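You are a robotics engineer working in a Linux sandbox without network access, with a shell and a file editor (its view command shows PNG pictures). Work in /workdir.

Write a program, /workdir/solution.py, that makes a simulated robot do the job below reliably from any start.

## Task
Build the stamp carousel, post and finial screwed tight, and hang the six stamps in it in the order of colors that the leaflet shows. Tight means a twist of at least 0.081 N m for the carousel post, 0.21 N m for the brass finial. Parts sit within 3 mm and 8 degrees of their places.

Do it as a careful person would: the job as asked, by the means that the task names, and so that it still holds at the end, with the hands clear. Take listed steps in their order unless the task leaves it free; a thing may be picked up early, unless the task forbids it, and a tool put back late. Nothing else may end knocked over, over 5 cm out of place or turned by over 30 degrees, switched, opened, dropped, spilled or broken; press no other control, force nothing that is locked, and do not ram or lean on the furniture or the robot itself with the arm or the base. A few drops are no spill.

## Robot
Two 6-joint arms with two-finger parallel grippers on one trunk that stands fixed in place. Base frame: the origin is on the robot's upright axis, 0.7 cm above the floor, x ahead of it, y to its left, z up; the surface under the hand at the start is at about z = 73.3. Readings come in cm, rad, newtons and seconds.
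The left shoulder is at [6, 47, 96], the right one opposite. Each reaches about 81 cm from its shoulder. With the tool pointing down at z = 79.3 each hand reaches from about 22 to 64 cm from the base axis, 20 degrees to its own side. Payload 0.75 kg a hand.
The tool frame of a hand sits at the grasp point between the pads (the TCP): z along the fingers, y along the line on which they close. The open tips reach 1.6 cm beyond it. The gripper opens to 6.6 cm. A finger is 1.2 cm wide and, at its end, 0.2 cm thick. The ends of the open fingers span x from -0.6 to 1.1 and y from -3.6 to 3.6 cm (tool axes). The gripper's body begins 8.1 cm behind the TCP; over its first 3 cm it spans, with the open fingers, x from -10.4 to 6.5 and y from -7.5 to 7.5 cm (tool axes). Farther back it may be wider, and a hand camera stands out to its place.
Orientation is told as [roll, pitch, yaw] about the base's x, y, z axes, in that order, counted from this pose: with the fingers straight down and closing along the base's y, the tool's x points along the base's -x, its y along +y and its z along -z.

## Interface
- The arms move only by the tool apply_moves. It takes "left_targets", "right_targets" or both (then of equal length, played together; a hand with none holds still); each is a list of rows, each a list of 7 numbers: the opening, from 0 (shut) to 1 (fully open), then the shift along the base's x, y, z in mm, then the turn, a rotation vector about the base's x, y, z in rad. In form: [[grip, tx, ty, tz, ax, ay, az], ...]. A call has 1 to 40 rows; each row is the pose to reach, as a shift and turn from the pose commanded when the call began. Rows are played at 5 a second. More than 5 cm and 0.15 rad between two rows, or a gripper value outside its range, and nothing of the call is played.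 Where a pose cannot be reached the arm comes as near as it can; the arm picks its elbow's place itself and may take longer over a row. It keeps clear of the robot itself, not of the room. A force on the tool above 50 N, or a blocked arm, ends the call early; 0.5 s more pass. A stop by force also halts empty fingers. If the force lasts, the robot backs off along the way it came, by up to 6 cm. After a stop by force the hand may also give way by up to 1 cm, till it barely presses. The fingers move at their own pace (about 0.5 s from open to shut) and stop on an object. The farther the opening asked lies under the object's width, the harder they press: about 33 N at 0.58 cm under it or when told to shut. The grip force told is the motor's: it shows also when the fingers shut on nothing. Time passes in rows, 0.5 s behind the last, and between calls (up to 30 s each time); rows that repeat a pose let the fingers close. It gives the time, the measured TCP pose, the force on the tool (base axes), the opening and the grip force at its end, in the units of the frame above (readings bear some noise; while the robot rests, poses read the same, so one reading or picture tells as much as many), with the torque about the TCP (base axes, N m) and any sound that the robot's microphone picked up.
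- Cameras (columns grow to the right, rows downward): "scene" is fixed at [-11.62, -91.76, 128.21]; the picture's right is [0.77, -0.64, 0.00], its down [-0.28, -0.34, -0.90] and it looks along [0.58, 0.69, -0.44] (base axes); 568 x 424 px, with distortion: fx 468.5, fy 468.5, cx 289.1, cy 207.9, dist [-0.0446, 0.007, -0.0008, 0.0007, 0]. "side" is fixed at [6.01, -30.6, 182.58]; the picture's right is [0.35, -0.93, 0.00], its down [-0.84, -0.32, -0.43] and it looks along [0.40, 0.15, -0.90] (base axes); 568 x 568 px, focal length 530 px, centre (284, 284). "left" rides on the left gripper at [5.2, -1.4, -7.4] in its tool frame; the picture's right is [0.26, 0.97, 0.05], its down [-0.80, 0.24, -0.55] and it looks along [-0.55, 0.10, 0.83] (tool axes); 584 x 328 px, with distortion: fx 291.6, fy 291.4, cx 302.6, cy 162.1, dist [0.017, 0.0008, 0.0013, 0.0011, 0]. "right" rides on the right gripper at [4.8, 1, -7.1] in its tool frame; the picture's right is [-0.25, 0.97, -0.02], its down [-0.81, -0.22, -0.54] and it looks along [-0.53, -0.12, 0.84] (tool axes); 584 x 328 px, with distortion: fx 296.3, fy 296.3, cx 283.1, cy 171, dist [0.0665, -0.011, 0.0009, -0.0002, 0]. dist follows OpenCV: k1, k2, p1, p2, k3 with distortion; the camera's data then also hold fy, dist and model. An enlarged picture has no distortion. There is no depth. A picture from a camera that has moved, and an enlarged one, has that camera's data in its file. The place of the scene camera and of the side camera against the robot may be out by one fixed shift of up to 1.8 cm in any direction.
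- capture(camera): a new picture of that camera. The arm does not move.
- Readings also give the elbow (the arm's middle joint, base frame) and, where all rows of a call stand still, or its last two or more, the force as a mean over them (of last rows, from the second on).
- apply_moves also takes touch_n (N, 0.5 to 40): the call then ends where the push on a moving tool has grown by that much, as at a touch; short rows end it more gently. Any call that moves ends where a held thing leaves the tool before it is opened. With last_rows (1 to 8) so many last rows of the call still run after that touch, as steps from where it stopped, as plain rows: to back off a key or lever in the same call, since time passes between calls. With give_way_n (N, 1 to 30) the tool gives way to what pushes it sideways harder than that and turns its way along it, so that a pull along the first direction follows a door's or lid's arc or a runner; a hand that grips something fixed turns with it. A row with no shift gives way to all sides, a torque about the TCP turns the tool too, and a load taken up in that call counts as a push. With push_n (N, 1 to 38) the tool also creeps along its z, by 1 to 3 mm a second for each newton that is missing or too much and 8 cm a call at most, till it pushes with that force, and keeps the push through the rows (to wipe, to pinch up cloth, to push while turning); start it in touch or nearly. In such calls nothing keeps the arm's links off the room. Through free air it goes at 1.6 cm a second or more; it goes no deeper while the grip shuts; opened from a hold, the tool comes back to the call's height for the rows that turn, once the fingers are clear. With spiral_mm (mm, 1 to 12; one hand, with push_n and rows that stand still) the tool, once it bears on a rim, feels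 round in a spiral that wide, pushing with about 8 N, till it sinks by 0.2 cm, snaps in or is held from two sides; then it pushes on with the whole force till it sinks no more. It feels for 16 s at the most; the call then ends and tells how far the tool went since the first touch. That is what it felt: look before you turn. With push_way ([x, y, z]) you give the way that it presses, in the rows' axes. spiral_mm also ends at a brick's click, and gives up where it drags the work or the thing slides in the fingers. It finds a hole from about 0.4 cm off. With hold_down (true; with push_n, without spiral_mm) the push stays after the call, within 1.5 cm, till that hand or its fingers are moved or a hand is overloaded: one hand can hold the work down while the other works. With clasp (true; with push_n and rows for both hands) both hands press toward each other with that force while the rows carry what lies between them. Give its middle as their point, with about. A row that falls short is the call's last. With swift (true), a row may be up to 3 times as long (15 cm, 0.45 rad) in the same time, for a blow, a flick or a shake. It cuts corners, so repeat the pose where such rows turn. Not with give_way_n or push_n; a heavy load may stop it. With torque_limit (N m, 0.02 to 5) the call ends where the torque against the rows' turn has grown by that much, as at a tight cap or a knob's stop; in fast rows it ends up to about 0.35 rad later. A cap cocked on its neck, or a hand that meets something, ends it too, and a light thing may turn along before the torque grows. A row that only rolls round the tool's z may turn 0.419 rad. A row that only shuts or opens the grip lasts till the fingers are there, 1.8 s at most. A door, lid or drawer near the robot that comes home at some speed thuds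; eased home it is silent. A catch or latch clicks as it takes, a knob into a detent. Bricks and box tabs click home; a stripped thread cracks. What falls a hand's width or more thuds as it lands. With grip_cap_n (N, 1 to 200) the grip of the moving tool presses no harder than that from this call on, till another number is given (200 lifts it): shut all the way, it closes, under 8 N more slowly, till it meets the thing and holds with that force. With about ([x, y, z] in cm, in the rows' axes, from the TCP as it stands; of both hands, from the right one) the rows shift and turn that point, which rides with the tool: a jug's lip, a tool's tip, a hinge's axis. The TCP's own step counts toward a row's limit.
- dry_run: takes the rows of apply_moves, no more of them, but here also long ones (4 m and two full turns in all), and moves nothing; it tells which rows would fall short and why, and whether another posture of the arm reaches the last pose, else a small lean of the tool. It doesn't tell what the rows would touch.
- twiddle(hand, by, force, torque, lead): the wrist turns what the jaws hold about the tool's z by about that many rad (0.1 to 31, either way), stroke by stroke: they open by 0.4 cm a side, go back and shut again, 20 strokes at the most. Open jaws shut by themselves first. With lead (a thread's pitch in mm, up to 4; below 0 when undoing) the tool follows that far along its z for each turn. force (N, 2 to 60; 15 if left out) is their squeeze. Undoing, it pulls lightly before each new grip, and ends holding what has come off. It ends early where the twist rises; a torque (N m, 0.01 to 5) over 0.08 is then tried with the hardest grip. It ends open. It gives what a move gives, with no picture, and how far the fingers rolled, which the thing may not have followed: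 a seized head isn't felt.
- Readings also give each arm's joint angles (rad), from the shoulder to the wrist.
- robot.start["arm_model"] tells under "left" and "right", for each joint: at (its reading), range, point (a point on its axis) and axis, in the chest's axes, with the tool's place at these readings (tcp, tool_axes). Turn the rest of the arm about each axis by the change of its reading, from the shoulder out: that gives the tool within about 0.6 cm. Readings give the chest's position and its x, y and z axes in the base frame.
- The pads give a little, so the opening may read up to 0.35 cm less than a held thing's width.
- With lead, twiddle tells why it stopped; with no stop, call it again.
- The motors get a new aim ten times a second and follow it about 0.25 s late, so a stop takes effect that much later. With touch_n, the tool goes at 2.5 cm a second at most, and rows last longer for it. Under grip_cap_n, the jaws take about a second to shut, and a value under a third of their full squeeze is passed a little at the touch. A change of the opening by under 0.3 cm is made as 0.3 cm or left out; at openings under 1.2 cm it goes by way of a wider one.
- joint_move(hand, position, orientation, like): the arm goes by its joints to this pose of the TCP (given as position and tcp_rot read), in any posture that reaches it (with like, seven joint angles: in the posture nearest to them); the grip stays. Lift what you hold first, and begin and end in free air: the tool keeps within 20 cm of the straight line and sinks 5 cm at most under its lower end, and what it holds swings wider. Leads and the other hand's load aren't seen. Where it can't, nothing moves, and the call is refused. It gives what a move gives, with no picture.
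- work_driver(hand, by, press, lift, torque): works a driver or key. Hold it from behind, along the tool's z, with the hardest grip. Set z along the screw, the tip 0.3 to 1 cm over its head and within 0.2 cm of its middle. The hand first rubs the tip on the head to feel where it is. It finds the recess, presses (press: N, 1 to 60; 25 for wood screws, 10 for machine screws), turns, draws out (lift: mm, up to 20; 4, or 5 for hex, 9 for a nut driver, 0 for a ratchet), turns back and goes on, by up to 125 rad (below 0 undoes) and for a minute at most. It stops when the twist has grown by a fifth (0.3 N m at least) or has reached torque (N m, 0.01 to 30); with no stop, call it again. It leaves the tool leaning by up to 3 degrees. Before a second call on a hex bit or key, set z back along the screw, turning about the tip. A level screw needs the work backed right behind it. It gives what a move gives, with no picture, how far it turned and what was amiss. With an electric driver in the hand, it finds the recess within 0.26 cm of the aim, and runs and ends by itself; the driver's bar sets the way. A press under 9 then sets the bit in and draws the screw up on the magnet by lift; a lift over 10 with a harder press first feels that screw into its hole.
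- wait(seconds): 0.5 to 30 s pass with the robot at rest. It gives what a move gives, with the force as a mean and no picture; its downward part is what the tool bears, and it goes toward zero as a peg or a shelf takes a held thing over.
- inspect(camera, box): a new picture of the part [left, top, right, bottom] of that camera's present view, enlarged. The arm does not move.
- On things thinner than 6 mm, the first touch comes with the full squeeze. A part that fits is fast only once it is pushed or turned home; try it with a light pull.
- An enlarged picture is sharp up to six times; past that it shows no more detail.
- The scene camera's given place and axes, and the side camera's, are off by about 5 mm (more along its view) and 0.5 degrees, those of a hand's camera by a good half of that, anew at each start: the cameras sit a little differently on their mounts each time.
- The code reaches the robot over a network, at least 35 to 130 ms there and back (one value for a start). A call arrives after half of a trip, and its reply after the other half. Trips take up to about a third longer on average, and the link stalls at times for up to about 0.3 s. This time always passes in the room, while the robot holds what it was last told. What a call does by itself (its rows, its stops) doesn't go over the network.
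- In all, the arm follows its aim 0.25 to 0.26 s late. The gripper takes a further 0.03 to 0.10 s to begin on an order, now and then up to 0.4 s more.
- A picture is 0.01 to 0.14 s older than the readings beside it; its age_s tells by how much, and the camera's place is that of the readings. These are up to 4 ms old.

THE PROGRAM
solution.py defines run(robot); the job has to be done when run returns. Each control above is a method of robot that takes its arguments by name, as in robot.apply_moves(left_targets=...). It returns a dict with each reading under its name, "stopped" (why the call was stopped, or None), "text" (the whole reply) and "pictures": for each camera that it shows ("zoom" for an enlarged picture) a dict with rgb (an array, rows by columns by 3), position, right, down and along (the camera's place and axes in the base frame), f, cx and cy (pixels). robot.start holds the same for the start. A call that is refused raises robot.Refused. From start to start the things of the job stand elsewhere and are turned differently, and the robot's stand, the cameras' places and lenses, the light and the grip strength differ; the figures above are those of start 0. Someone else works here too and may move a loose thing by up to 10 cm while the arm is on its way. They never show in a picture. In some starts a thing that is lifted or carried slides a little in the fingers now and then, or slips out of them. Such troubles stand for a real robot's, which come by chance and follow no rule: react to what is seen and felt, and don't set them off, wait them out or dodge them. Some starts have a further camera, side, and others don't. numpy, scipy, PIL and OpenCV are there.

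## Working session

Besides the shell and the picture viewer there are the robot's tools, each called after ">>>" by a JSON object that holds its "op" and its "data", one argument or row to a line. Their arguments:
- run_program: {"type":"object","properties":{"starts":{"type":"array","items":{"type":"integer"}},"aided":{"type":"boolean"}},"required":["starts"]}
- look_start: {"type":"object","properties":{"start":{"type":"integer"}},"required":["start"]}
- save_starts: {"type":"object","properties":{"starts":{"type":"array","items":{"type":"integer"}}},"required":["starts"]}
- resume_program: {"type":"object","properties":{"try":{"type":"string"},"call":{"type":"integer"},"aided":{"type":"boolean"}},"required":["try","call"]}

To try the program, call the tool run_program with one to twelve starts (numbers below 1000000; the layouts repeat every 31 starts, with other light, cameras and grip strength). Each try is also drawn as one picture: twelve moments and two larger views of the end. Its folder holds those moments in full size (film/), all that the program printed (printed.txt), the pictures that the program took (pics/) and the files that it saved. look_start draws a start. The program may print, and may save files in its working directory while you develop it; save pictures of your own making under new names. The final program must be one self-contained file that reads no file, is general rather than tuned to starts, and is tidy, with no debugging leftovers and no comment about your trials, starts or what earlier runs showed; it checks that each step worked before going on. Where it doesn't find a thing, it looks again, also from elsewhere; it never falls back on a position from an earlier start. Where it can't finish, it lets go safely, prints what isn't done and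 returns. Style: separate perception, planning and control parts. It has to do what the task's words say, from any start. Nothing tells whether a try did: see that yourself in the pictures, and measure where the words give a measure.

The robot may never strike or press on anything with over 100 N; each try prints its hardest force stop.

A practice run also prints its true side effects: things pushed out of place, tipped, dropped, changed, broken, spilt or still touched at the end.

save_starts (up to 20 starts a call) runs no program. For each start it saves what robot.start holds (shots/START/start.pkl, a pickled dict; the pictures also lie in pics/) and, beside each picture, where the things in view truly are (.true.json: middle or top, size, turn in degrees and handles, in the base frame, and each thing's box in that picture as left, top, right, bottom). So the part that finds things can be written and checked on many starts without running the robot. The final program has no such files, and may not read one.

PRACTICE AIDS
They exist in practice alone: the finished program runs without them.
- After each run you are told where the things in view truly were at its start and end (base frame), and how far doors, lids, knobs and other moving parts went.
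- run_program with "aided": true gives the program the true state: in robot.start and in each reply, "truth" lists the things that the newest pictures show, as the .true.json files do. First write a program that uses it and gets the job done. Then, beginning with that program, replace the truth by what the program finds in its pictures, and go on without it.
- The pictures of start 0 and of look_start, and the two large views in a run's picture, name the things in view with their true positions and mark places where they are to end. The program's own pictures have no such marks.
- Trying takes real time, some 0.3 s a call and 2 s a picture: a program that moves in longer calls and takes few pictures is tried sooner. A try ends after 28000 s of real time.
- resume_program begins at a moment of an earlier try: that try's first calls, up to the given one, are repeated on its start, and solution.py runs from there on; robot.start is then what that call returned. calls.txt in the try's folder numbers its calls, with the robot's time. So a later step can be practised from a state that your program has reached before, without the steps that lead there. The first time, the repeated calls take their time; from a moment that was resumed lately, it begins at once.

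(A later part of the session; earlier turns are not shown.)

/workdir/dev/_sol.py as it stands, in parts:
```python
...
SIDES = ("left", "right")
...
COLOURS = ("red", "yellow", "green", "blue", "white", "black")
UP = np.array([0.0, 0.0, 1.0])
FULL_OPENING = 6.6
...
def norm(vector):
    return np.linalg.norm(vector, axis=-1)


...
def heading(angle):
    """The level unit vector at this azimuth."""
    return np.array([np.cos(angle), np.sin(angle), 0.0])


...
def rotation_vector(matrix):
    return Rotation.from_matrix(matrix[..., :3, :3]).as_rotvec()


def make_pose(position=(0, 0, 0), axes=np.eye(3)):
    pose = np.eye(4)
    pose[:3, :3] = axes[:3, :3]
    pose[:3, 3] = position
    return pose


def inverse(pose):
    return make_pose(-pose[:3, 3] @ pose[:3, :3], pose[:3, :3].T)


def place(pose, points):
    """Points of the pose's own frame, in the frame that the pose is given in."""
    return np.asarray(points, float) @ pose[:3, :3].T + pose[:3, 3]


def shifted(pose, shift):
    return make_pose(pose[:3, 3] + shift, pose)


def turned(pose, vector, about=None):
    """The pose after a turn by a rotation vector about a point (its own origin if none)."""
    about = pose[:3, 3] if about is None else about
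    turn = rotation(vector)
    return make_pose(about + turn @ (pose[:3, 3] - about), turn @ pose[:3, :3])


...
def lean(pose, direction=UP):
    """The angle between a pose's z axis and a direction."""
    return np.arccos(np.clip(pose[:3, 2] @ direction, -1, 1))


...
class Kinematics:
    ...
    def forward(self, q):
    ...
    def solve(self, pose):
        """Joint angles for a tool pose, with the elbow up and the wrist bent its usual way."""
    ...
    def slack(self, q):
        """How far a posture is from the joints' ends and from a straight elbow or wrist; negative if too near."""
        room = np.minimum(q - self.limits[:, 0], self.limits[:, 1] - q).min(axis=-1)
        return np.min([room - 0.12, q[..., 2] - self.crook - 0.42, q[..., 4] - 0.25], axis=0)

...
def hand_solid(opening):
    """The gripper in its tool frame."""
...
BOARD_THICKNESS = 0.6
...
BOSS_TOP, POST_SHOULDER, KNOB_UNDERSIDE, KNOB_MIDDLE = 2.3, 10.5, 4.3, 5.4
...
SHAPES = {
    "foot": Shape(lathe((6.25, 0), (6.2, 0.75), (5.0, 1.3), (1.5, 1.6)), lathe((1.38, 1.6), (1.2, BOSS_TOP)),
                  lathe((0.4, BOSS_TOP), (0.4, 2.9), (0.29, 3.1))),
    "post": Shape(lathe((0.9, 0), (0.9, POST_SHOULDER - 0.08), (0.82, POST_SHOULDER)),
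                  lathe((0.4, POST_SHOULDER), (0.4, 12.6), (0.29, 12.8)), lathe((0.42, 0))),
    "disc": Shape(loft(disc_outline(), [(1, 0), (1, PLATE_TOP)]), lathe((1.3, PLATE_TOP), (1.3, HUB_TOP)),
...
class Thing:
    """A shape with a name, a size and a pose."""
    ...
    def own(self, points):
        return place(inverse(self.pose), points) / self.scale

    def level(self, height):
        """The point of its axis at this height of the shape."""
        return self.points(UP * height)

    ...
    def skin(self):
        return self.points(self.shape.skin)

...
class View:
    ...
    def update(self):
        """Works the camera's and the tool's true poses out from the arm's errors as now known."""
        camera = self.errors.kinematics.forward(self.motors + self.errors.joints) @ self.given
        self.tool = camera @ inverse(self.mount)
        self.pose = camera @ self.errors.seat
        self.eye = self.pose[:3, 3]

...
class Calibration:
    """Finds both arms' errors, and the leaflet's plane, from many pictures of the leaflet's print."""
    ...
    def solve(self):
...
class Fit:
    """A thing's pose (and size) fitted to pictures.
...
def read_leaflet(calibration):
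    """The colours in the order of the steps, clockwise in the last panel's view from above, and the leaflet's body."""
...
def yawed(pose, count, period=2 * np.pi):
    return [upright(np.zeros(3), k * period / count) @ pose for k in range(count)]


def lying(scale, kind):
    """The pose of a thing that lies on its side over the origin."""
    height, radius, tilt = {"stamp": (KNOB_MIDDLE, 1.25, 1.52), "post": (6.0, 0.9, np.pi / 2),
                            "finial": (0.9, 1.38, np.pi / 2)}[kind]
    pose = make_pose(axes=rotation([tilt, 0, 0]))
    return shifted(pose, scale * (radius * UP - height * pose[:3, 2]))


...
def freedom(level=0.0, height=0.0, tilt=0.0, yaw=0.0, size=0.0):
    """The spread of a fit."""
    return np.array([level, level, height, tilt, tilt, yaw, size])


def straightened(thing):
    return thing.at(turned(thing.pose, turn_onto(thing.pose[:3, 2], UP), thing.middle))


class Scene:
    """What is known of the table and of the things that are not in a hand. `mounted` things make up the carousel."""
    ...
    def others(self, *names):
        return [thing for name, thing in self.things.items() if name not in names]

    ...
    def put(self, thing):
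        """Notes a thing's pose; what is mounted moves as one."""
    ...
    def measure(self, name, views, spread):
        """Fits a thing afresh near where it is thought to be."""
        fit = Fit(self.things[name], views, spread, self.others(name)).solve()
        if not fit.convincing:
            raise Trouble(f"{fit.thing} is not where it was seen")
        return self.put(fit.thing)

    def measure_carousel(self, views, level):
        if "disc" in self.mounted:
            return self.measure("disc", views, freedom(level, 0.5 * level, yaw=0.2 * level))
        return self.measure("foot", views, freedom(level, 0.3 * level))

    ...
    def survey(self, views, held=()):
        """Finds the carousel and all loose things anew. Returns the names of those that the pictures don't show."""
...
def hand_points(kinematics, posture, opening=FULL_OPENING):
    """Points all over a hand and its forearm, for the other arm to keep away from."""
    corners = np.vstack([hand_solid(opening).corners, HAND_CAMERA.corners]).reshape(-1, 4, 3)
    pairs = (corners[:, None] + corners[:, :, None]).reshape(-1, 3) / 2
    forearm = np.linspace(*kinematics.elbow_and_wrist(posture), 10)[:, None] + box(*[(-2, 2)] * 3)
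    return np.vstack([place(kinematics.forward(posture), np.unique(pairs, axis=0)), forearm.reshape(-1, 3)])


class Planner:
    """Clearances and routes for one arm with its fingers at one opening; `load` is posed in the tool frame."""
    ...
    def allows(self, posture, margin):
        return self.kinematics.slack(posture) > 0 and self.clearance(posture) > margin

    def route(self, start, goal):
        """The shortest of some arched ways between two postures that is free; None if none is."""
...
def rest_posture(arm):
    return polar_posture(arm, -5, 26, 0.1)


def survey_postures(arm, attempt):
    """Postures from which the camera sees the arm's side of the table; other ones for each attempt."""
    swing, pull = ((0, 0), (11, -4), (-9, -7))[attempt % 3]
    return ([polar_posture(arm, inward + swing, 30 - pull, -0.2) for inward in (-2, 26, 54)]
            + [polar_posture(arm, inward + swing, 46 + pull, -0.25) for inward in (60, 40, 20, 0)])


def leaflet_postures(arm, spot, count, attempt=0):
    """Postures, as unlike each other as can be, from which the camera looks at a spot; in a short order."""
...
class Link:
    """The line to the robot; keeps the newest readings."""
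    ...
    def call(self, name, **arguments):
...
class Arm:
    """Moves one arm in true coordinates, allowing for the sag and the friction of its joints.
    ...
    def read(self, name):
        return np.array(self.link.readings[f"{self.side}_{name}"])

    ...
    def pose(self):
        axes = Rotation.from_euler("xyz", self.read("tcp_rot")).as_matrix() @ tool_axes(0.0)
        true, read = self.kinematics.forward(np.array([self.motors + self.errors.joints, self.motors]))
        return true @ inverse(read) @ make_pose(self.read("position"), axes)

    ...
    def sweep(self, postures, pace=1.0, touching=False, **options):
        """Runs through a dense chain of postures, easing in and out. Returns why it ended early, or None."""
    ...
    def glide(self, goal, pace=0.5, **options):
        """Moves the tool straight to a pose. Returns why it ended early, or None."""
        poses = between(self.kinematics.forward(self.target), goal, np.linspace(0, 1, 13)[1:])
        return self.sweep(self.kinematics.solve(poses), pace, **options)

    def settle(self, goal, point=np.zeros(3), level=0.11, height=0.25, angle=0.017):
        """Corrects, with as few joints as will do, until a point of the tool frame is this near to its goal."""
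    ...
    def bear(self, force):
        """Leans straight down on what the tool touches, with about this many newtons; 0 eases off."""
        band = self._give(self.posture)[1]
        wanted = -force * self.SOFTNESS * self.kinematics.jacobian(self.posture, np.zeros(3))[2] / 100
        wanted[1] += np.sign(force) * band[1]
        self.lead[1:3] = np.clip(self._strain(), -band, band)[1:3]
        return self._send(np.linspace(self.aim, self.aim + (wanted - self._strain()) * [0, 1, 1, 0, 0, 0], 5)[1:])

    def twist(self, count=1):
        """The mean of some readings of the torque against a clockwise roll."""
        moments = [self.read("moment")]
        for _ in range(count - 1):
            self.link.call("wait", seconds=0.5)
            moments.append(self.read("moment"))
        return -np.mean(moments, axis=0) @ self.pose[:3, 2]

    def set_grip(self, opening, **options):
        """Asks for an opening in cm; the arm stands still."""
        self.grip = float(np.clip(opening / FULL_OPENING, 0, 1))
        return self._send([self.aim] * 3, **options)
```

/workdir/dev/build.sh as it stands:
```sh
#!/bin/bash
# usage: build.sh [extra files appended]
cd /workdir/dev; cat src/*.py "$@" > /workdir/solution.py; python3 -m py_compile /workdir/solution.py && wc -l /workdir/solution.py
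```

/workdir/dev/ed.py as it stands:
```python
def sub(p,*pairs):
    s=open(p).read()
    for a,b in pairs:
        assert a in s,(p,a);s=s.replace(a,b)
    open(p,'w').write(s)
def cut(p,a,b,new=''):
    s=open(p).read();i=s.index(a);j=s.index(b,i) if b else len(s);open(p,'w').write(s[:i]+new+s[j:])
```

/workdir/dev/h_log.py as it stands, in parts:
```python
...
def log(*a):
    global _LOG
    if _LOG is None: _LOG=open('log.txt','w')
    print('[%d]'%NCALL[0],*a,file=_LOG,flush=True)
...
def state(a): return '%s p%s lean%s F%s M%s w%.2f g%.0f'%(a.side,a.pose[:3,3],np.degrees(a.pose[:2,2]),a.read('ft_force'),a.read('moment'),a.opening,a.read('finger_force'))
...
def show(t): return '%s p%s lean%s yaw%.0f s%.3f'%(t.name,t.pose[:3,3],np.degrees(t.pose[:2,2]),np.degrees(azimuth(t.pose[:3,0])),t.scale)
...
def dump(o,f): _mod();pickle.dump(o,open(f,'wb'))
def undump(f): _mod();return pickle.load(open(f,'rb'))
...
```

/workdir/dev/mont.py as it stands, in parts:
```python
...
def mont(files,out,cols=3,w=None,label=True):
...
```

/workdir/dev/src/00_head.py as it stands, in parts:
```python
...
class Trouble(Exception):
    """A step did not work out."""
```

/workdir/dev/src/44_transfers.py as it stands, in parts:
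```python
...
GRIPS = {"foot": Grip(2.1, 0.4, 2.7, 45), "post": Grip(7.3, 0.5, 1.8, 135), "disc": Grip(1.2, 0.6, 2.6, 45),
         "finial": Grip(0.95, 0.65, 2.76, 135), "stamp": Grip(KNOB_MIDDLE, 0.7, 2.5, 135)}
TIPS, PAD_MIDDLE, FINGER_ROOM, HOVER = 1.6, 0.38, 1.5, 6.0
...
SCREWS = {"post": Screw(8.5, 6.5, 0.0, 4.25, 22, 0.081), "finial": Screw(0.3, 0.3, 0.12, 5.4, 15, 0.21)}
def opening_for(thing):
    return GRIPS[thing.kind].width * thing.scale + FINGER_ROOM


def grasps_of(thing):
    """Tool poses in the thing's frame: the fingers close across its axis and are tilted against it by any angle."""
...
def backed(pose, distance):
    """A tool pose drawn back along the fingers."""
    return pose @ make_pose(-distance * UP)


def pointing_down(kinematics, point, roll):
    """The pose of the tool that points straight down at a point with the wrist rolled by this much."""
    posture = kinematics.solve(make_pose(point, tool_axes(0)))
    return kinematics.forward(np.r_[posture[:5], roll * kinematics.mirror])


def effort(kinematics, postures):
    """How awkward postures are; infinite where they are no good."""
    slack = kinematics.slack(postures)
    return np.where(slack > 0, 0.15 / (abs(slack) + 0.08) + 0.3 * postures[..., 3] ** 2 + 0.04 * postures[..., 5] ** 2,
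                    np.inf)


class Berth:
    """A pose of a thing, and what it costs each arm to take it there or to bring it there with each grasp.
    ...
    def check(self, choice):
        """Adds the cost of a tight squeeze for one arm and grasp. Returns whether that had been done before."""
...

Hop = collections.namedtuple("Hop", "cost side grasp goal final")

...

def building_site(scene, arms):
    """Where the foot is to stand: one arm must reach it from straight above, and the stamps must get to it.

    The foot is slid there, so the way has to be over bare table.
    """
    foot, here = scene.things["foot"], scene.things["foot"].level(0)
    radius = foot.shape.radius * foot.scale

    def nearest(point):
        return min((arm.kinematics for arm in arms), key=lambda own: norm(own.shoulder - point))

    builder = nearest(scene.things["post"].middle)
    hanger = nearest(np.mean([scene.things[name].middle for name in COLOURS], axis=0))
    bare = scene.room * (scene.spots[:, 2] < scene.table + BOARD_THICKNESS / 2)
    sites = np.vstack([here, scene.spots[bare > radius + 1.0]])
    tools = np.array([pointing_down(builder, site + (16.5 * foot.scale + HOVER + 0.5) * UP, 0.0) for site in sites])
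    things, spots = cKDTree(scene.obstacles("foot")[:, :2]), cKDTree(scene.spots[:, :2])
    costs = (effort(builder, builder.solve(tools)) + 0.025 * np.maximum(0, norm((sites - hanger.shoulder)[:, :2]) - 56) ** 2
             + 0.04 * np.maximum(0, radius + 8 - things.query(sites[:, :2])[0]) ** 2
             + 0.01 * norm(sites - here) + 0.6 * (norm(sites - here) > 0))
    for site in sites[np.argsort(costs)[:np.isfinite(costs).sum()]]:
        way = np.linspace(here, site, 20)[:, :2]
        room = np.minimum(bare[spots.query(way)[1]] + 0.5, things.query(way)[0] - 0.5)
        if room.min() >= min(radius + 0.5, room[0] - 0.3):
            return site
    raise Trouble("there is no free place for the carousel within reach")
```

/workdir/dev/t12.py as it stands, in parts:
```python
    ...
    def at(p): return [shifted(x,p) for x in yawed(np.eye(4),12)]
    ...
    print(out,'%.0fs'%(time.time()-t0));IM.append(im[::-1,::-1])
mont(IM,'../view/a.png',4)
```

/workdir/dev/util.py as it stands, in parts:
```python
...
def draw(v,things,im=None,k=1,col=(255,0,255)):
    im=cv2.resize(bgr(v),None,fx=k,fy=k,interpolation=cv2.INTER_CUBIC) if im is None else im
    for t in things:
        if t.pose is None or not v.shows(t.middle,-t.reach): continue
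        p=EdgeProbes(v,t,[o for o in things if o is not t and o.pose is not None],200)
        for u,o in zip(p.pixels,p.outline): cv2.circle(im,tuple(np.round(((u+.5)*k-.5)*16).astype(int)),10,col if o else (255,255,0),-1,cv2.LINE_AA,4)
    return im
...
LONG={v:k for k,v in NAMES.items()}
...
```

View /workdir/view/a.png

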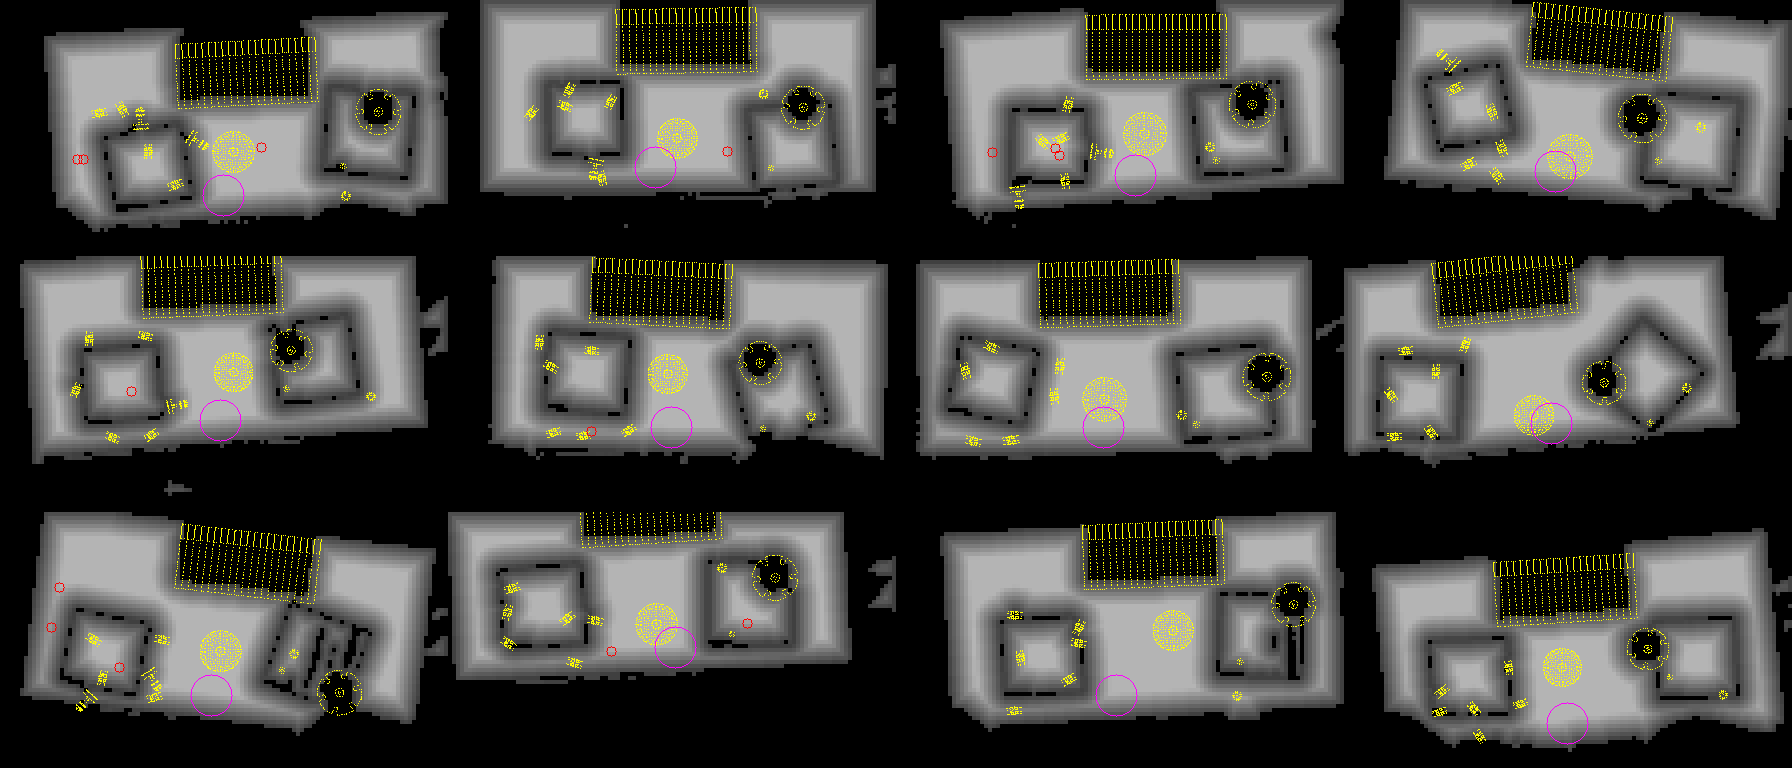

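```bash
cd /workdir/dev; export OMP_NUM_THREADS=1 OPENBLAS_NUM_THREADS=1; python3 - <<'E'
from ed import *
p='src/44_transfers.py'
cut(p,'Hop = collections','def building_site','''Hop = collections.namedtuple("Hop", "cost name side grasp goal final")
NO_HOP = Hop(np.inf, None, None, None, None, False)


class Transfer:
    """Plans how a thing gets to a goal: with which arm and grasp, and whether it is put down for a new grip."""

    LIFT = [5 * UP]
    REGRASP_FEE = 2.0

    def __init__(self, scene, arms, thing, grasps=None, ignored=()):
        self.scene, self.arms, self.thing = scene, arms, thing
        self.grasps = grasps_of(thing) if grasps is None else grasps
        self.opening = round(opening_for(thing), 1)
        self.loose = scene.obstacles(thing.name, *scene.mounted, *ignored)
        self.carousel = np.vstack([np.zeros((0, 3))]
                                  + [scene.things[name].skin for name in scene.mounted if name != thing.name])

    def first_hop(self, poses, shifts):
        """The first hop of the cheapest way to one of these poses; it may be one that takes another thing aside."""
        hop = self._cheapest(poses, shifts)
        neighbours = sorted(self.scene.others(self.thing.name, "leaflet", *self.scene.mounted),
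                            key=lambda other: norm(other.middle - self.thing.middle))[:3]
        for blockers in [*itertools.combinations(neighbours, 1), *itertools.combinations(neighbours, 2)]:
            if hop.cost < np.inf:
                break
            freed = Transfer(self.scene, self.arms, self.thing, ignored=[other.name for other in blockers])
            wanted = freed._cheapest(poses, shifts)
            if wanted.cost < np.inf:
                aside = Transfer(self.scene, self.arms, blockers[0])
                hand = place(self.thing.pose @ wanted.grasp, hand_solid(self.opening).corners)
                hop = aside._direct([Berth(aside, blockers[0].pose, self.LIFT)], aside._parks(aside._rest(), hand))
        if hop.cost == np.inf:
            raise Trouble(f"there is no way to take {self.thing} to its place")
        return hop

    def parking_pose(self):
        """Where to put down the thing that is in the hand."""
        hop = self._direct([], self._parks(self._rest()))
        if hop.cost == np.inf:
            raise Trouble(f"there is no place to put {self.thing} down")
        return hop.goal

    def _rest(self):
        return lying(self.thing.scale, self.thing.kind) if lean(self.thing.pose) > 1 else np.eye(4)

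    def _cheapest(self, poses, shifts):
        straight = (self.grasps[:, 2, 2] < -0.999) | (self.thing.kind not in SCREWS)
        goals = [Berth(self, pose, shifts, np.where(straight, 0, np.inf)) for pose in poses]
        start = Berth(self, self.thing.pose, self.LIFT)
        hop = self._direct([start], goals)
        if hop.cost > self.REGRASP_FEE + 2 and self.thing.kind != "foot":
            standing = self._parks(np.eye(4))
            hop = min(hop, self._by_way_of(start, standing, goals), key=lambda own: own.cost)
            if hop.cost == np.inf and lean(self.thing.pose) > 1:
                hop = min(self._direct([start], standing), self._by_way_of(start, self._parks(self._rest()), standing),
                          key=lambda own: own.cost)
        return hop._replace(final=any(hop.goal is pose for pose in poses))

    def _parks(self, rest, shunned=np.zeros((0, 3))):
        """Berths on flat ground, well away from everything else."""
        scene, radius = self.scene, norm(self.thing.at(rest).skin[:, :2]).max()
        spots, rooms = scene.spots[scene.room > radius + 1.5], scene.room[scene.room > radius + 1.5]
        gaps = cKDTree(np.vstack([self.loose, self.carousel, shunned])[:, :2]).query(spots[:, :2])[0] - radius
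        reaches = np.min([norm((spots - arm.kinematics.shoulder)[:, :2]) for arm in self.arms], axis=0)
        fees = (0.005 * (norm(spots - self.thing.middle) + norm(spots - scene.things["foot"].middle))
                + 0.1 * np.maximum(0, 7 - gaps) + 0.1 * np.maximum(0, 7 - rooms)
                + 0.02 * np.maximum(0, abs(reaches - 42) - 8) + np.where(gaps < 2, np.inf, 0))
        parks = []
        while len(parks) < 100 and np.isfinite(fees).any():
            best = fees.argmin()
            parks += [Berth(self, shifted(pose, spots[best]), self.LIFT, fees[best]) for pose in yawed(rest, 8)]
            fees[norm(spots - spots[best]) < 7] = np.inf
        return parks

    def _hop(self, cost, choice, berth):
        return Hop(cost, self.thing.name, self.arms[choice[0]].side, self.grasps[choice[1]], berth.pose, False)

    def _direct(self, starts, goals):
        while goals:
            costs = np.array([goal.costs for goal in goals]) + sum(start.costs for start in starts)
            number, *choice = np.unravel_index(costs.argmin(), costs.shape)
            if costs.min() == np.inf:
                break
            if all(berth.check(tuple(choice)) for berth in [*starts, goals[number]]):
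                return self._hop(costs.min(), choice, goals[number])
        return NO_HOP

    def _by_way_of(self, start, parks, goals):
        while parks:
            middle, ends = np.array([park.costs for park in parks]), np.array([goal.costs for goal in goals])
            there, onward = middle + start.costs, middle + ends.min(axis=0)
            costs = there.min(axis=(1, 2)) + onward.min(axis=(1, 2)) + self.REGRASP_FEE
            best = costs.argmin()
            if costs[best] == np.inf:
                break
            first, second = (np.unravel_index(own[best].argmin(), start.costs.shape) for own in (there, onward))
            goal = min(goals, key=lambda berth, choice=second: berth.costs[choice])
            if start.check(first) and goal.check(second) and parks[best].check(first) and parks[best].check(second):
                return self._hop(costs[best], first, parks[best])
        return NO_HOP


''')
cut(p,'    bare = scene.room *','    for site in sites[np','''    bare = scene.room * (scene.spots[:, 2] < scene.table + BOARD_THICKNESS / 2)
    things, spots = cKDTree(scene.obstacles("foot")[:, :2]), cKDTree(scene.spots[:, :2])
    sites = np.vstack([here, scene.spots[bare > radius + 1.0]])
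    tools = np.array([pointing_down(builder, site + (16.5 * foot.scale + HOVER + 0.5) * UP, 0.0) for site in sites])
    costs = (effort(builder, builder.solve(tools)) + 0.01 * norm(sites - here) + 0.8 * (norm(sites - here) > 0)
             + 0.025 * np.maximum(0, norm((sites - hanger.shoulder)[:, :2]) - 56) ** 2
             + 0.04 * np.maximum(0, radius + 8 - things.query(sites[:, :2])[0]) ** 2
             + 0.1 * np.maximum(0, radius + 5 - bare[spots.query(sites[:, :2])[1]]) ** 2)
''')
E
cat > src/55_hand.py <<'E'
# ======================================================================================
# Control: taking, carrying and putting down
# ======================================================================================

class Hand:
    """One arm at work in the scene. `load` is what it holds, posed in the tool's frame."""

    def __init__(self, arm):
        self.arm = arm
        self.scene = self.partner = self.load = None

    @property
    def held(self):
        return self.load.at(self.arm.pose @ self.load.pose)

    def require(self, reason):
        """Raises if the robot ended a move early."""
        if reason:
            raise Trouble(f"the {self.arm.side} arm stopped: {reason}")

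    def planner(self):
        other = self.partner.arm
        obstacles = np.vstack([self.scene.obstacles(), hand_points(other.kinematics, other.posture)])
        return Planner(self.arm.kinematics, obstacles, self.scene.table + BOARD_THICKNESS, self.arm.opening, self.load)

    def go(self, posture):
        """Takes a free way to a posture."""
        way = self.planner().route(self.arm.posture, posture)
        if way is None or self.arm.kinematics.slack(posture) < -0.1:
            raise Trouble(f"the {self.arm.side} arm has no free way")
        self.require(self.arm.sweep(way, 0.7 if self.load else 1.0))

    def travel(self, tool):
        """Takes a free way to a tool pose, once the other arm has made room."""
        self.partner.rest()
        self.go(self.arm.kinematics.solve(tool))

    def rest(self):
        if norm(self.arm.posture - rest_posture(self.arm)) > 0.1:
            self.go(rest_posture(self.arm))

    def move(self, tool, pace=0.5, touching=False):
        self.require(self.arm.glide(tool, pace, touching=touching))

    def open(self, width):
        if abs(self.arm.grip * FULL_OPENING - width) > 0.1:
            self.require(self.arm.set_grip(width))

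    def tool_for(self, pose):
        """The tool's pose that puts the load at a pose."""
        return pose @ inverse(self.load.pose)

    def carry(self, pose, pace=0.3, touching=False):
        self.move(self.tool_for(pose), pace, touching)

    def align(self, pose, height=0.0, level=0.06):
        """Brings the point of the load's axis at this height finely to where the pose has it."""
        self.arm.settle(self.tool_for(pose), self.load.level(height), level, 0.15)

    def grips(self, thing):
        return -0.6 < self.arm.opening - GRIPS[thing.kind].width * thing.scale < 0.35

    def look(self, slip=0.15):
        """Takes a picture, and sees in it how the load now sits in the fingers."""
        view = self.arm.look()
        if self.load:
            if not self.grips(self.load):
                raise Trouble(f"{self.load} is not in the fingers")
            spread = [slip, 0.08, slip, 0.015, 0.3 * slip, 0.04, 0]
            fit = Fit(self.load.at(view.tool @ self.load.pose), [view], spread, self.scene.others(), view.tool).solve()
            if not fit.convincing:
                raise Trouble(f"{self.load} is not seen in the fingers")
            self.load, view.carried = fit.thing.at(inverse(view.tool) @ fit.thing.pose), [fit.thing]
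        return view

    def shut_on(self, thing, force=200):
        self.require(self.arm.set_grip(0.0, grip_cap_n=force))
        if not self.grips(thing):
            raise Trouble(f"the fingers missed {thing}")

    def seize(self, name):
        """Shuts the fingers on a thing that lies between them; from now on it is the load."""
        self.shut_on(self.scene.things[name])
        thing = self.scene.things.pop(name)
        self.load = thing.at(inverse(self.arm.pose) @ thing.pose)
        self.load.pose[1, 3] -= self.load.level(GRIPS[thing.kind].height)[1]

    def pick(self, name, grasp):
        """Goes to a thing, looks at it twice on the way, and grips it."""
        thing = self.scene.things[name]
        tilt = 0.02 * (lean(thing.pose) > 0.01)
        self.open(opening_for(thing))
        self.travel(backed(thing.pose @ grasp, HOVER))
        views = [self.look()]
        thing = self.scene.measure(name, views, freedom(0.5, 0.15, tilt, 0.06))
        self.move(backed(thing.pose @ grasp, HOVER / 2))
        self.move(thing.pose @ grasp, 0.3)
        views.append(self.look())
        thing = self.scene.measure(name, views, freedom(0.2, 0.2, tilt, 0.04))
        self.arm.settle(thing.pose @ grasp, TIPS * UP, 0.1, 0.12)
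        self.seize(name)

    def lift(self):
        self.move(shifted(self.arm.pose, Transfer.LIFT[0]), 0.3)
        self.look(0.3)

    def let_go(self):
        thing = self.scene.put(self.held)
        self.load = None
        self.open(opening_for(thing))

    def back_off(self):
        self.move(backed(self.arm.pose, HOVER / 2), 0.3, touching=True)
        self.move(backed(self.arm.pose, HOVER / 2))

    def put_down(self, pose):
        """Sets the load on the ground, which it finds by touch."""
        self.travel(self.tool_for(shifted(pose, Transfer.LIFT[0])))
        self.carry(shifted(pose, 1.2 * UP))
        self.look(0.3)
        self.align(shifted(pose, 0.8 * UP), level=0.3)
        self.carry(shifted(pose, -0.3 * UP), 0.12, touching=True)
        self.require(self.arm.bear(0))
        self.let_go()
        self.back_off()

    def slide_foot(self, pose):
        """Draws the foot, which is too heavy to carry, over the table."""
        goal = self.tool_for(pose)
        goal[2, 3] = self.arm.pose[2, 3]
        self.move(goal, 0.35, touching=True)
        self.move(self.arm.pose, touching=True)
        foot = straightened(self.held)
        foot.pose[2, 3] = self.scene.table
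        self.let_go()
        self.scene.put(foot)
        self.back_off()
        self.scene.measure_carousel([self.look()], 0.5)


E
cat > src/60_skills.py <<'E'
# ======================================================================================
# Control: joining the parts
# ======================================================================================

def search_pattern(*radii):
    """No shift, then rings of level shifts."""
    return [np.zeros(3)] + [radius * heading(angle) for ring, radius in enumerate(radii, 1)
                            for angle in np.arange(6 * ring) * np.pi / 3 / ring]


class Screwing:
    """Screws the post onto the foot, or the finial onto the post, stroke by stroke."""

    FIRST_ROLL, STROKE, PITCH = -2.4, 4.7, 0.125
    PRESS, HARD_PRESS = 3.0, 7.0

    def __init__(self, hand, name):
        self.hand, self.arm, self.scene = hand, hand.arm, hand.scene
        self.name, self.screw = name, SCREWS[name]
        self.drag = []

    @staticmethod
    def stud_top(scene, name):
        if name == "post":
            return scene.things["foot"].level(SHAPES["foot"].height)
        return scene.things["disc"].level(SHAPES["post"].height - POST_SHOULDER)

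    def _over_stud(self, shift):
        """The pose of the load with its mouth at a shift from the top of the stud, and the wrist wound back."""
        mouth = self.stud_top(self.scene, self.name) + shift
        return make_pose(mouth, pointing_down(self.arm.kinematics, mouth, self.FIRST_ROLL) @ self.hand.load.pose)

    def _look_at_both(self, views, level):
        views.append(self.hand.look(level))
        self.scene.measure_carousel(views[-2:], level)
        load = self.hand.load
        if lean(load.pose, -UP) > 0.07 or norm(load.level(0)[:2]) > 0.45:
            raise Trouble(f"{load} sits askew in the fingers")

    def start(self):
        """Sets the load on the stud and turns it until the thread draws it down."""
        hand, views = self.hand, []
        hand.travel(hand.tool_for(self._over_stud(4 * UP)))
        self._look_at_both(views, 0.4)
        for shift in search_pattern(0.25):
            hand.carry(self._over_stud(shift + 1.0 * UP))
            self._look_at_both(views, 0.2)
            hand.carry(self._over_stud(shift + 0.3 * UP), 0.2)
            hand.align(self._over_stud(shift + 0.3 * UP))
            hand.require(self.arm.bear(self.PRESS + 2))
            hand.require(self.arm.roll(0.4))
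            height = self.arm.pose[2, 3]
            self._turn(self.STROKE - 0.4, 1.1)
            if 0.5 < (height - self.arm.pose[2, 3]) / self.PITCH * 2 * np.pi / (self.STROKE - 0.4) < 2.5:
                hand.require(self.arm.bear(0))
                hand.let_go()
                self.scene.put(straightened(self.scene.things[self.name]))
                self.scene.mounted.append(self.name)
                return
            hand.require(self.arm.roll(-self.STROKE - 0.3))
        raise Trouble(f"the thread of {hand.load} does not catch")

    def finish(self):
        """Runs the part down until the twist rises, and tightens it."""
        hand = self.hand
        for stroke in range(1, 14):
            near_end = (stroke + 1) * self.STROKE > (self.screw.turns - 1.2) * 2 * np.pi
            self._grip_anew(self.FIRST_ROLL, self.screw.off_axis, self.screw.grip_force)
            hand.require(self.arm.bear(self.PRESS))
            seated = self._turn(self.STROKE, 0.3 if near_end else 1.2, near_end)
            self._ease_and_open()
            if seated and self._tighten():
                return
        raise Trouble(f"the {self.name} does not get tight")

    def _grip_anew(self, roll, off_axis, force):
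        hand, arm = self.hand, self.arm
        hand.require(arm.roll(roll - arm.posture[5] * arm.kinematics.mirror))
        fit = Fit(self.scene.things[self.name], [hand.look()], freedom(0.25, 0.12), self.scene.others(self.name)).solve()
        if not fit.convincing:
            raise Trouble(f"{fit.thing} is not seen on its stud")
        thing = self.scene.things[self.name] = fit.thing
        tool = (pointing_down(arm.kinematics, thing.level(self.screw.tips) + TIPS * UP, roll)
                @ make_pose([-off_axis, 0, 0]))
        if norm((tool - arm.pose)[:3, 3]) > 0.5:
            hand.move(tool, 0.3)
        arm.settle(tool, TIPS * UP, 0.1, 0.15)
        hand.shut_on(thing, force)

    def _ease_and_open(self):
        self.hand.require(self.arm.bear(0))
        self.hand.open(opening_for(self.scene.things[self.name]))

    def _turn(self, angle, step, watchful=False):
        """Rolls in steps. Returns True if it stopped because the twist rose over what free turning takes."""
        count = int(np.ceil(angle / step))
        for _ in range(count):
            self.hand.require(self.arm.roll(angle / count))
            limit = np.median(self.drag) + 0.06 if watchful else np.inf
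            if self.arm.twist() > limit - 0.01 and self.arm.twist(4) > limit:
                return True
            self.drag.append(self.arm.twist())
        return False

    def _tighten(self):
        """Twists with the hardest grip, leaning on the part so that the foot stays. Returns whether it is tight."""
        self._grip_anew(0.0, PAD_MIDDLE, 200)
        self.hand.require(self.arm.bear(self.HARD_PRESS))
        wanted, tight = np.median(self.drag) + 1.2 * self.screw.tight + 0.03, False
        for _ in range(20):
            self.hand.require(self.arm.roll(0.015))
            tight = self.arm.twist() > wanted - 0.02 and self.arm.twist(4) > wanted
            if tight:
                break
        self._ease_and_open()
        return tight


def measure_post(hand):
    """Looks at the top of the post from all round, which evens out the camera's errors."""
    scene, views = hand.scene, []
    for roll in (-2.0, 0.0, 2.0):
        top = scene.things["post"].level(SHAPES["post"].height)
        hand.travel(pointing_down(hand.arm.kinematics, top + 3.2 * UP, roll))
        views.append(hand.look())
    scene.measure("post", views, freedom(0.15, 0.15))


def slip_disc_on(hand):
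    """Feels with the disc's bore for the top of the post and lowers the disc onto the shoulder."""
    scene = hand.scene
    top = scene.things["post"].level(SHAPES["post"].height)

    def over_post(shift):
        return make_pose(top + shift, straightened(hand.held).pose)

    for shift in search_pattern(0.2, 0.4):
        hand.carry(over_post(shift + 1.0 * UP))
        hand.look(0.25)
        hand.carry(over_post(shift + 0.3 * UP), 0.2)
        hand.align(over_post(shift + 0.3 * UP))
        hand.require(hand.arm.bear(5))
        if hand.held.level(0)[2] < top[2] - 0.3:
            break
    else:
        raise Trouble("the disc does not find the post")
    depth = (SHAPES["post"].height - POST_SHOULDER) * scene.scale
    here = straightened(hand.held).pose
    for down in (0.5 * depth, depth + 0.25):
        hand.carry(shifted(here, (top[2] - down - here[2, 3]) * UP), 0.1, touching=True)
    if hand.held.level(0)[2] > top[2] - depth + 0.35:
        raise Trouble("the disc does not go down on the post")
    hand.require(hand.arm.bear(0))
    hand.let_go()
    scene.put(straightened(scene.things["disc"]))
    scene.mounted.append("disc")
    hand.back_off()


class Hanging:
    """Leads a stamp's neck through a slot of the disc and lets the knob down on the seat."""

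    def __init__(self, hand, number):
        self.hand, self.scene, self.number = hand, hand.scene, number

    @staticmethod
    def way_out(seat):
        """Shifts from a seat: up, out of the slot, and clear of the disc."""
        return [0.7 * UP, 2.8 * seat[:3, 1] + 0.7 * UP, 3.8 * seat[:3, 1] + 3.5 * UP]

    def _place_for(self, stamp, shift=np.zeros(3)):
        seat = self.scene.seat(self.number)
        return shifted(turned(seat, np.pi * UP * (seat[:3, 0] @ stamp.pose[:3, 0] < 0)), shift)

    def _stage(self, number):
        return self._place_for(self.hand.held, self.way_out(self.scene.seat(self.number))[number])

    def sits_well(self, stamp):
        place_for = stamp.at(self._place_for(stamp))
        return (norm(stamp.level(KNOB_UNDERSIDE) - place_for.level(KNOB_UNDERSIDE)) < 0.22
                and norm(rotation_vector(stamp.pose @ inverse(place_for.pose))) < np.radians(5.5))

    def run(self):
        hand, scene, name = self.hand, self.scene, self.hand.load.name
        views = [hand.look(0.3)]
        scene.measure_carousel(views, 0.5)
        hand.carry(self._stage(1))
        views.append(hand.look())
        scene.measure_carousel(views, 0.2)
        hand.align(self._stage(1), KNOB_UNDERSIDE, 0.1)
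        hand.carry(self._stage(0), 0.12, touching=True)
        for _ in range(3):
            scene.measure_carousel([hand.look()], 0.15)
            if norm((hand.held.level(KNOB_UNDERSIDE) - scene.seat(self.number)[:3, 3])[:2]) > 0.7:
                raise Trouble(f"{hand.load} does not go into its slot")
            hand.align(self._place_for(hand.held, 0.3 * UP), KNOB_UNDERSIDE, 0.07)
            hand.carry(self._place_for(hand.held), 0.1, touching=True)
            hand.let_go()
            view = hand.look()
            scene.measure_carousel([view], 0.1)
            scene.put(straightened(scene.things[name]))
            if self.sits_well(scene.measure(name, [view], freedom(0.15, 0.1, yaw=0.06))):
                break
            hand.seize(name)
            hand.carry(self._stage(0), 0.12, touching=True)
        else:
            raise Trouble(f"{hand.load} does not come to sit well")
        scene.mounted.append(name)
        hand.back_off()


E
cat > src/70_job.py <<'E'
# ======================================================================================
# The job
# ======================================================================================

class Job:
    """The steps of the leaflet, each tried again after a fresh look round if it goes wrong."""

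    TRIES = 5

    def __init__(self, robot):
        link = Link(robot)
        self.arms = [Arm(link, side) for side in SIDES]
        self.hands = {arm.side: Hand(arm) for arm in self.arms}
        self.hands["left"].partner, self.hands["right"].partner = self.hands["right"], self.hands["left"]
        self.scene = self.order = self.first_seat = None
        self.steps = [("read the leaflet and find the parts", self.get_to_know)]

    def run(self):
        """Does the steps. Returns those that are not done."""
        try:
            while self.steps:
                self.steps[0][1]()
                self.steps.pop(0)
        except Trouble as trouble:
            print(f"Stopped: {trouble}.")
        if self.scene:
            self.clear_hands()
        return [name for name, _ in self.steps]

    def insist(self, step, *arguments):
        for attempt in range(self.TRIES):
            try:
                if attempt:
                    self.clear_hands()
                    self.look_round()
                return step(*arguments)
            except Trouble as trouble:
                print(f"Trouble: {trouble}.")
        raise Trouble(f"{self.TRIES} tries went wrong")

    def clear_hands(self):
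        for hand in self.hands.values():
            if hand.load:
                raise Trouble("held")
            hand.rest()

    @staticmethod
    def tour(arm, postures):
        """Pictures from postures high over the table."""
        views = []
        for posture in postures:
            if arm.sweep(np.linspace(arm.posture, posture, 30)[1:]):
                raise Trouble(f"the {arm.side} arm is held up")
            views.append(arm.look())
        arm.sweep(np.linspace(arm.posture, rest_posture(arm), 30)[1:])
        return views

    def get_to_know(self):
        """Calibrates the arms on the leaflet, reads it, finds the parts and sets up the other steps."""
        for arm in self.arms:
            arm.glide(shifted(arm.pose, (arm.kinematics.shoulder[2] + 10 - arm.pose[2, 3]) * UP), 1.0)
            self.tour(arm, [])
        views, spot = [], np.array([69.0, -5.0, 87.0])
        for arm in self.arms:
            views += self.tour(arm, leaflet_postures(arm, spot, 10))
        calibration = Calibration(views, [arm.errors for arm in self.arms]).solve()
        self.order, leaflet = read_leaflet(calibration)
        self.scene = Scene(leaflet)
        for hand in self.hands.values():
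            hand.scene = self.scene
        self.look_round()
        work = [("set the foot in reach", self.set_foot), ("screw the post tight", self.screw_on, "post"),
                ("put the disc on", self.put_disc_on), ("screw the finial tight", self.screw_on, "finial")]
        work += [(f"hang the {colour} stamp", self.hang, colour) for colour in self.order]
        self.steps += [(name, functools.partial(self.insist, *call)) for name, *call in work]

    def look_round(self):
        views = []
        for attempt in range(3):
            for hand in self.hands.values():
                hand.open(FULL_OPENING)
                for posture in survey_postures(hand.arm, attempt):
                    if hand.planner().allows(posture, Planner.MARGIN):
                        hand.go(posture)
                        views.append(hand.look())
                hand.rest()
            missing = self.scene.survey(views)
            if not missing:
                return
        raise Trouble("not found: " + ", ".join(str(Thing(name)) for name in missing))

    def fetch(self, name, poses, shifts):
        """Gets a thing into a hand that can take it to one of these poses. Returns the hand and the pose."""
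        for _ in range(6):
            hop = Transfer(self.scene, self.arms, self.scene.things[name]).first_hop(poses, shifts)
            hand = self.hands[hop.side]
            hand.pick(hop.name, hop.grasp)
            if hop.name != "foot":
                hand.lift()
            if hop.final:
                return hand, hop.goal
            hand.put_down(hop.goal)
        raise Trouble(f"no good grip on {Thing(name)} was found")

    def set_foot(self):
        site = building_site(self.scene, self.arms)
        if norm(site - self.scene.things["foot"].level(0)) > 0:
            hand, goal = self.fetch("foot", all_round(site), [])
            hand.slide_foot(goal)

    def screw_on(self, name):
        hand, _ = self.fetch(name, all_round(Screwing.stud_top(self.scene, name)), [4 * UP])
        screwing = Screwing(hand, name)
        screwing.start()
        screwing.finish()
        hand.back_off()
        if name == "post":
            measure_post(hand)

    def put_disc_on(self):
        hand, goal = self.fetch("disc", all_round(self.scene.things["post"].level(POST_SHOULDER)), [5.5 * UP])
        hand.travel(hand.tool_for(shifted(goal, 5.5 * UP)))
        slip_disc_on(hand)

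    def hang(self, colour):
        """The first three stamps get the seats that are farthest from where the stamps lie."""
        scene = self.scene
        if self.first_seat is None:
            shoulder = min((arm.kinematics.shoulder for arm in self.arms),
                           key=lambda point: sum(norm(point - scene.things[name].middle) for name in COLOURS))
            self.first_seat = max(range(6), key=lambda number: norm(scene.seat(number + 1)[:3, 3] - shoulder))
        number = self.first_seat + self.order.index(colour)
        seat = scene.seat(number)
        hand, goal = self.fetch(colour, [seat, turned(seat, np.pi * UP)], Hanging.way_out(seat))
        hand.travel(hand.tool_for(shifted(goal, Hanging.way_out(seat)[-1])))
        Hanging(hand, number).run()


def run(robot):
    left_over = Job(robot).run()
    print("Not done: " + "; ".join(left_over) + "." if left_over else "The carousel is built and the stamps hang in it.")
E
cat >> src/44_transfers.py <<'E'
def all_round(point):
    """Upright poses at a point, for a thing whose turn about its axis is free."""
    return [shifted(pose, point) for pose in yawed(np.eye(4), 12)]


E
cat > h2.py <<'E'

def truthgap(t):
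    x=TRUTH.get(LONG.get(t.name))
    return x and 'vsT %s Tyaw %d tilt %d'%(((t.middle-x['centre'])*10).round().astype(int),x['yaw'],x['tilt'])
def brief(*ns): return ' '.join('%s%s/%d/%d'%(n[:3],TRUTH[LONG[n]]['centre'],TRUTH[LONG[n]]['yaw'],TRUTH[LONG[n]]['tilt']) for n in ns if LONG[n] in TRUTH)
def hook(cls,name,after=None,before=None):
    f=getattr(cls,name)
    def g(*a,**k):
        b=before and before(*a,**k);r=f(*a,**k)
        if after: after(r,b,*a,**k)
        return r
    g.__name__=name;setattr(cls,name,g)
def _fit(r,b,f,*a):
    if f.count>100:
        log('   fit q%.2f s%.1f'%(f.quality,f.seen),show(f.thing),'d',((f.thing.middle-b)*10).round(1),truthgap(f.thing));f.views[-1].__dict__.setdefault('fits',[]).append(f.thing.at(f.thing.pose.copy()))
hook(Fit,'solve',_fit,lambda f,*a:f.thing.middle)
hook(Calibration,'solve',lambda r,b,c:log('cal %.2f'%c.misfit,c.point,*[np.r_[np.degrees(e.values[:6]),e.values[6:9]*10].round(1) for e in c.errors]))
hook(Scene,'survey',lambda r,b,s,*a,**k:log('SURVEY missing',r,'table %.1f s %s'%(s.table,s.scale),*['\n      %s %s'%(show(t),truthgap(t)) for t in s.things.values()]))
hook(Search,'accept',lambda r,b,s,fits,*a:log('   accept',len(r),fits and fits[0].thing.kind,np.array(sorted([f.evidence for f in fits])[::-1][:9])))
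hook(Transfer,'first_hop',lambda h,b,*a:log('HOP',h.name,h.side,'tilt %d cost %.1f'%(180-np.degrees(lean(h.grasp)),h.cost),h.goal[:3,3],h.final))
hook(Hand,'go',lambda r,b,h,q:log('   go',h.arm.side,q,((h.arm.pose-h.arm.kinematics.forward(q))[:3,3]*10).round(1)))
hook(Hand,'move',lambda r,b,h,P,*a,**k:log('   move err',((h.arm.pose-P)[:3,3]*10).round(1),state(h.arm)))
hook(Hand,'look',lambda r,b,h,*a:h.load and log('   in hand',h.load.level(GRIPS[h.load.kind].height),np.degrees(h.load.pose[:3,2]).round(1),'w',h.arm.opening))
hook(Hand,'shut_on',lambda r,b,h,t,*a:log('   shut %.2f'%(h.arm.opening-GRIPS[t.kind].width*t.scale),state(h.arm)))
hook(Arm,'settle',lambda r,b,a,P,*x,**k:log('   settle',r,NCALL[0]-b,((a.pose-P)[:3,3]*10).round(1)),lambda *a,**k:NCALL[0])
hook(Arm,'bear',lambda r,b,a,F:log('   bear',F,'moved',((a.pose[:3,3]-b)*10).round(1),state(a)),lambda a,F:a.pose[:3,3])
TW=[]
hook(Arm,'twist',lambda r,b,a,n=1:(not TW or TW[-1][0]!=NCALL[0]) and TW.append((NCALL[0],'%d%s'%(r*100,'*'*(n>1)))))
def _tw(r,b,s,*a): log('   turn',r,'moved',((s.arm.pose[:3,3]-b)*10).round(1),' '.join(x[1] for x in TW),s.arm.read('ft_force'),brief('foot',s.name));TW.clear()
for _n in('_turn','_tighten'): hook(Screwing,_n,_tw,lambda s,*a:s.arm.pose[:3,3])
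def _sits(r,b,h,t):
    p=t.at(h._place_for(t));s=h.scene.seat(h.number);log('   SITS',r,((t.level(4.3)-p.level(4.3))@s[:3,:3]*10).round(1),np.degrees(rotation_vector(t.pose@inverse(p.pose))).round(1),brief('disc',t.name))
hook(Hanging,'sits_well',_sits)
def _ti(self,*a): Exception.__init__(self,*a);log('TROUBLE',*a)
Trouble.__init__=_ti
def _ck(job,step,*a):
    job.arms[0].link.call('wait',seconds=.5);log('STEP',job.steps[0][0],'cpu %d'%time.process_time());dump((job,TRUTH),'ck_%d.pkl'%NCALL[0])
hook(Job,'insist',None,_ck)
def run(robot):
    try:
        f=open('/workdir/dev/resume.txt').read().strip()
        if f:
            job,T=undump('/workdir/runs/'+f);TRUTH.update(T);l=job.arms[0].link;l.robot=robot;l.readings=robot.start;NCALL[0]=int(f[:-4].split('_')[-1])
        else: job=Job(robot)
        r=job.run();log('END',r);print('left:',r)
    except Exception: log(traceback.format_exc());print('ERR')
    dump(VIEWS,'views.pkl');dump(({a:b for a,b in robot.start.items() if a!='pictures'},CALLS),'calls.pkl')
E
cat > vw.py <<'E'
from util import *
d=sorted(glob.glob('/workdir/runs/%s*'%sys.argv[1]),key=len)[0];V={v.number:v for v in load(d+'/views.pkl')}
ks=[int(x) for x in sys.argv[2:]] or list(V)[-6:]
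ims=[]
for k in ks:
    im=draw(V[k],getattr(V[k],'fits',[]));cv2.putText(im,'%d %s'%(k,V[k].side),(4,16),0,.55,(255,0,255),2);ims.append(im)
mont(ims,'../view/a.png',3,560)
E
cat > lg.sh <<'E'
#!/bin/bash
# lg.sh run_start from to [width]
awk -v a=${2:-0} -v b=${3:-99999} '/^\[/{n=substr($1,2)+0} n>=a&&n<=b' /workdir/runs/$1/log.txt | sed 's/  */ /g; s/\[ /[/g' | cut -c1-${4:-220}
E
chmod +x lg.sh; : > resume.txt; python3 t12.py 2 9 23; ./build.sh h_log.py h2.py; df -h /workdir | tail -1
```

```text
2 foot[45. -9.]->[38. -3.] | foo r11:0.8 | pos r0:0.6 | dis r11:0.6 | fin r22:4.5 r0:0.8 | gre l22:2.3 | yel l0:0.8 l34:3.7 | red l22:2.5 | bla l11:1.0 | whi l11:1.0 | blu l22:1.8 2s
9 foot[40. -8.]->[38. -4.] | foo r11:0.7 | pos r0:0.6 | dis r11:0.6 | fin r0:0.8 | gre l22:1.5 | yel l34:3.3 | whi l0:6.0 l34:2.9 | bla l22:1.5 | red FAIL | blu l11:0.9 2s
23 foot[53. -3.]->[46. -9.] | foo r22:1.5 | pos r0:0.8 | dis r22:1.0 | fin r34:6.9 r0:1.5 | gre l11:5.8 r34:2.5 | yel l11:5.9 r34:2.5 | red l56:4.7 | bla l34:1.6 | whi l22:1.7 | blu l34:2.8 1s
2121 /workdir/solution.py
/dev/vda        252G  2.6G   79G   4% /
```

>>> {"op": "run_program", "data": {
  "starts": [4],
  "aided": true
}}

```text
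start 4: the program ran to its end; ended at 523 s after 350 calls; force stops 0; side effects: sc knob is still touched; picture: runs/021_start4/film.png
truly, at the start (base frame, cm): carousel foot middle [46.1, -9.4, 76.1], turned 108.0 degrees; stamp holder disc middle [46.1, -43.6, 75.9], turned 42.0 degrees; white office stamp middle [49.8, 17.0, 78.5], turned 34.0 degrees; yellow office stamp middle [30.0, 26.6, 78.5], turned -141.0 degrees; green office stamp middle [42.1, 11.6, 78.5], turned -73.0 degrees; blue office stamp middle [48.5, 26.6, 78.5], turned 177.0 degrees; red office stamp middle [42.7, 19.1, 78.5], turned -30.0 degrees; black office stamp middle [27.9, 19.5, 78.5], turned -1.0 degrees; carousel post middle [32.1, -32.2, 81.5], turned 63.0 degrees; brass finial middle [34.9, -39.9, 76.1], turned -29.0 degrees; stamp board middle [39.4, 22.0, 74.8], turned -50.0 degrees; carousel leaflet middle [69.4, -7.9, 87.8], turned -89.0 degrees; carousel board middle [38.9, -42.8, 75.3], turned -101.0 degrees
truly, at the end (base frame, cm): carousel foot middle [33.1, -4.5, 76.1], turned 107.0 degrees; stamp holder disc middle [33.1, -4.5, 88.2], turned 97.0 degrees; white office stamp middle [49.8, 17.0, 78.5], turned 34.0 degrees; yellow office stamp middle [30.0, 26.6, 78.5], turned -141.0 degrees; green office stamp middle [42.1, 11.6, 78.5], turned -73.0 degrees; blue office stamp middle [48.5, 26.6, 78.5], turned 177.0 degrees; red office stamp middle [42.7, 19.1, 78.5], turned -30.0 degrees; black office stamp middle [27.9, 19.5, 78.5], turned -1.0 degrees; carousel post middle [33.1, -4.5, 83.3], turned 36.0 degrees; brass finial middle [32.9, -4.6, 94.3], turned 150.0 degrees; stamp board middle [39.4, 22.0, 74.8], turned -50.0 degrees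; carousel leaflet middle [69.4, -7.9, 87.8], turned -89.0 degrees; carousel board middle [38.9, -42.8, 75.3], turned -101.0 degrees
Trouble: the finial sits askew in the fingers.
Trouble: held.
Trouble: held.
Trouble: held.
Trouble: held.
Stopped: 5 tries went wrong.
ERR
```

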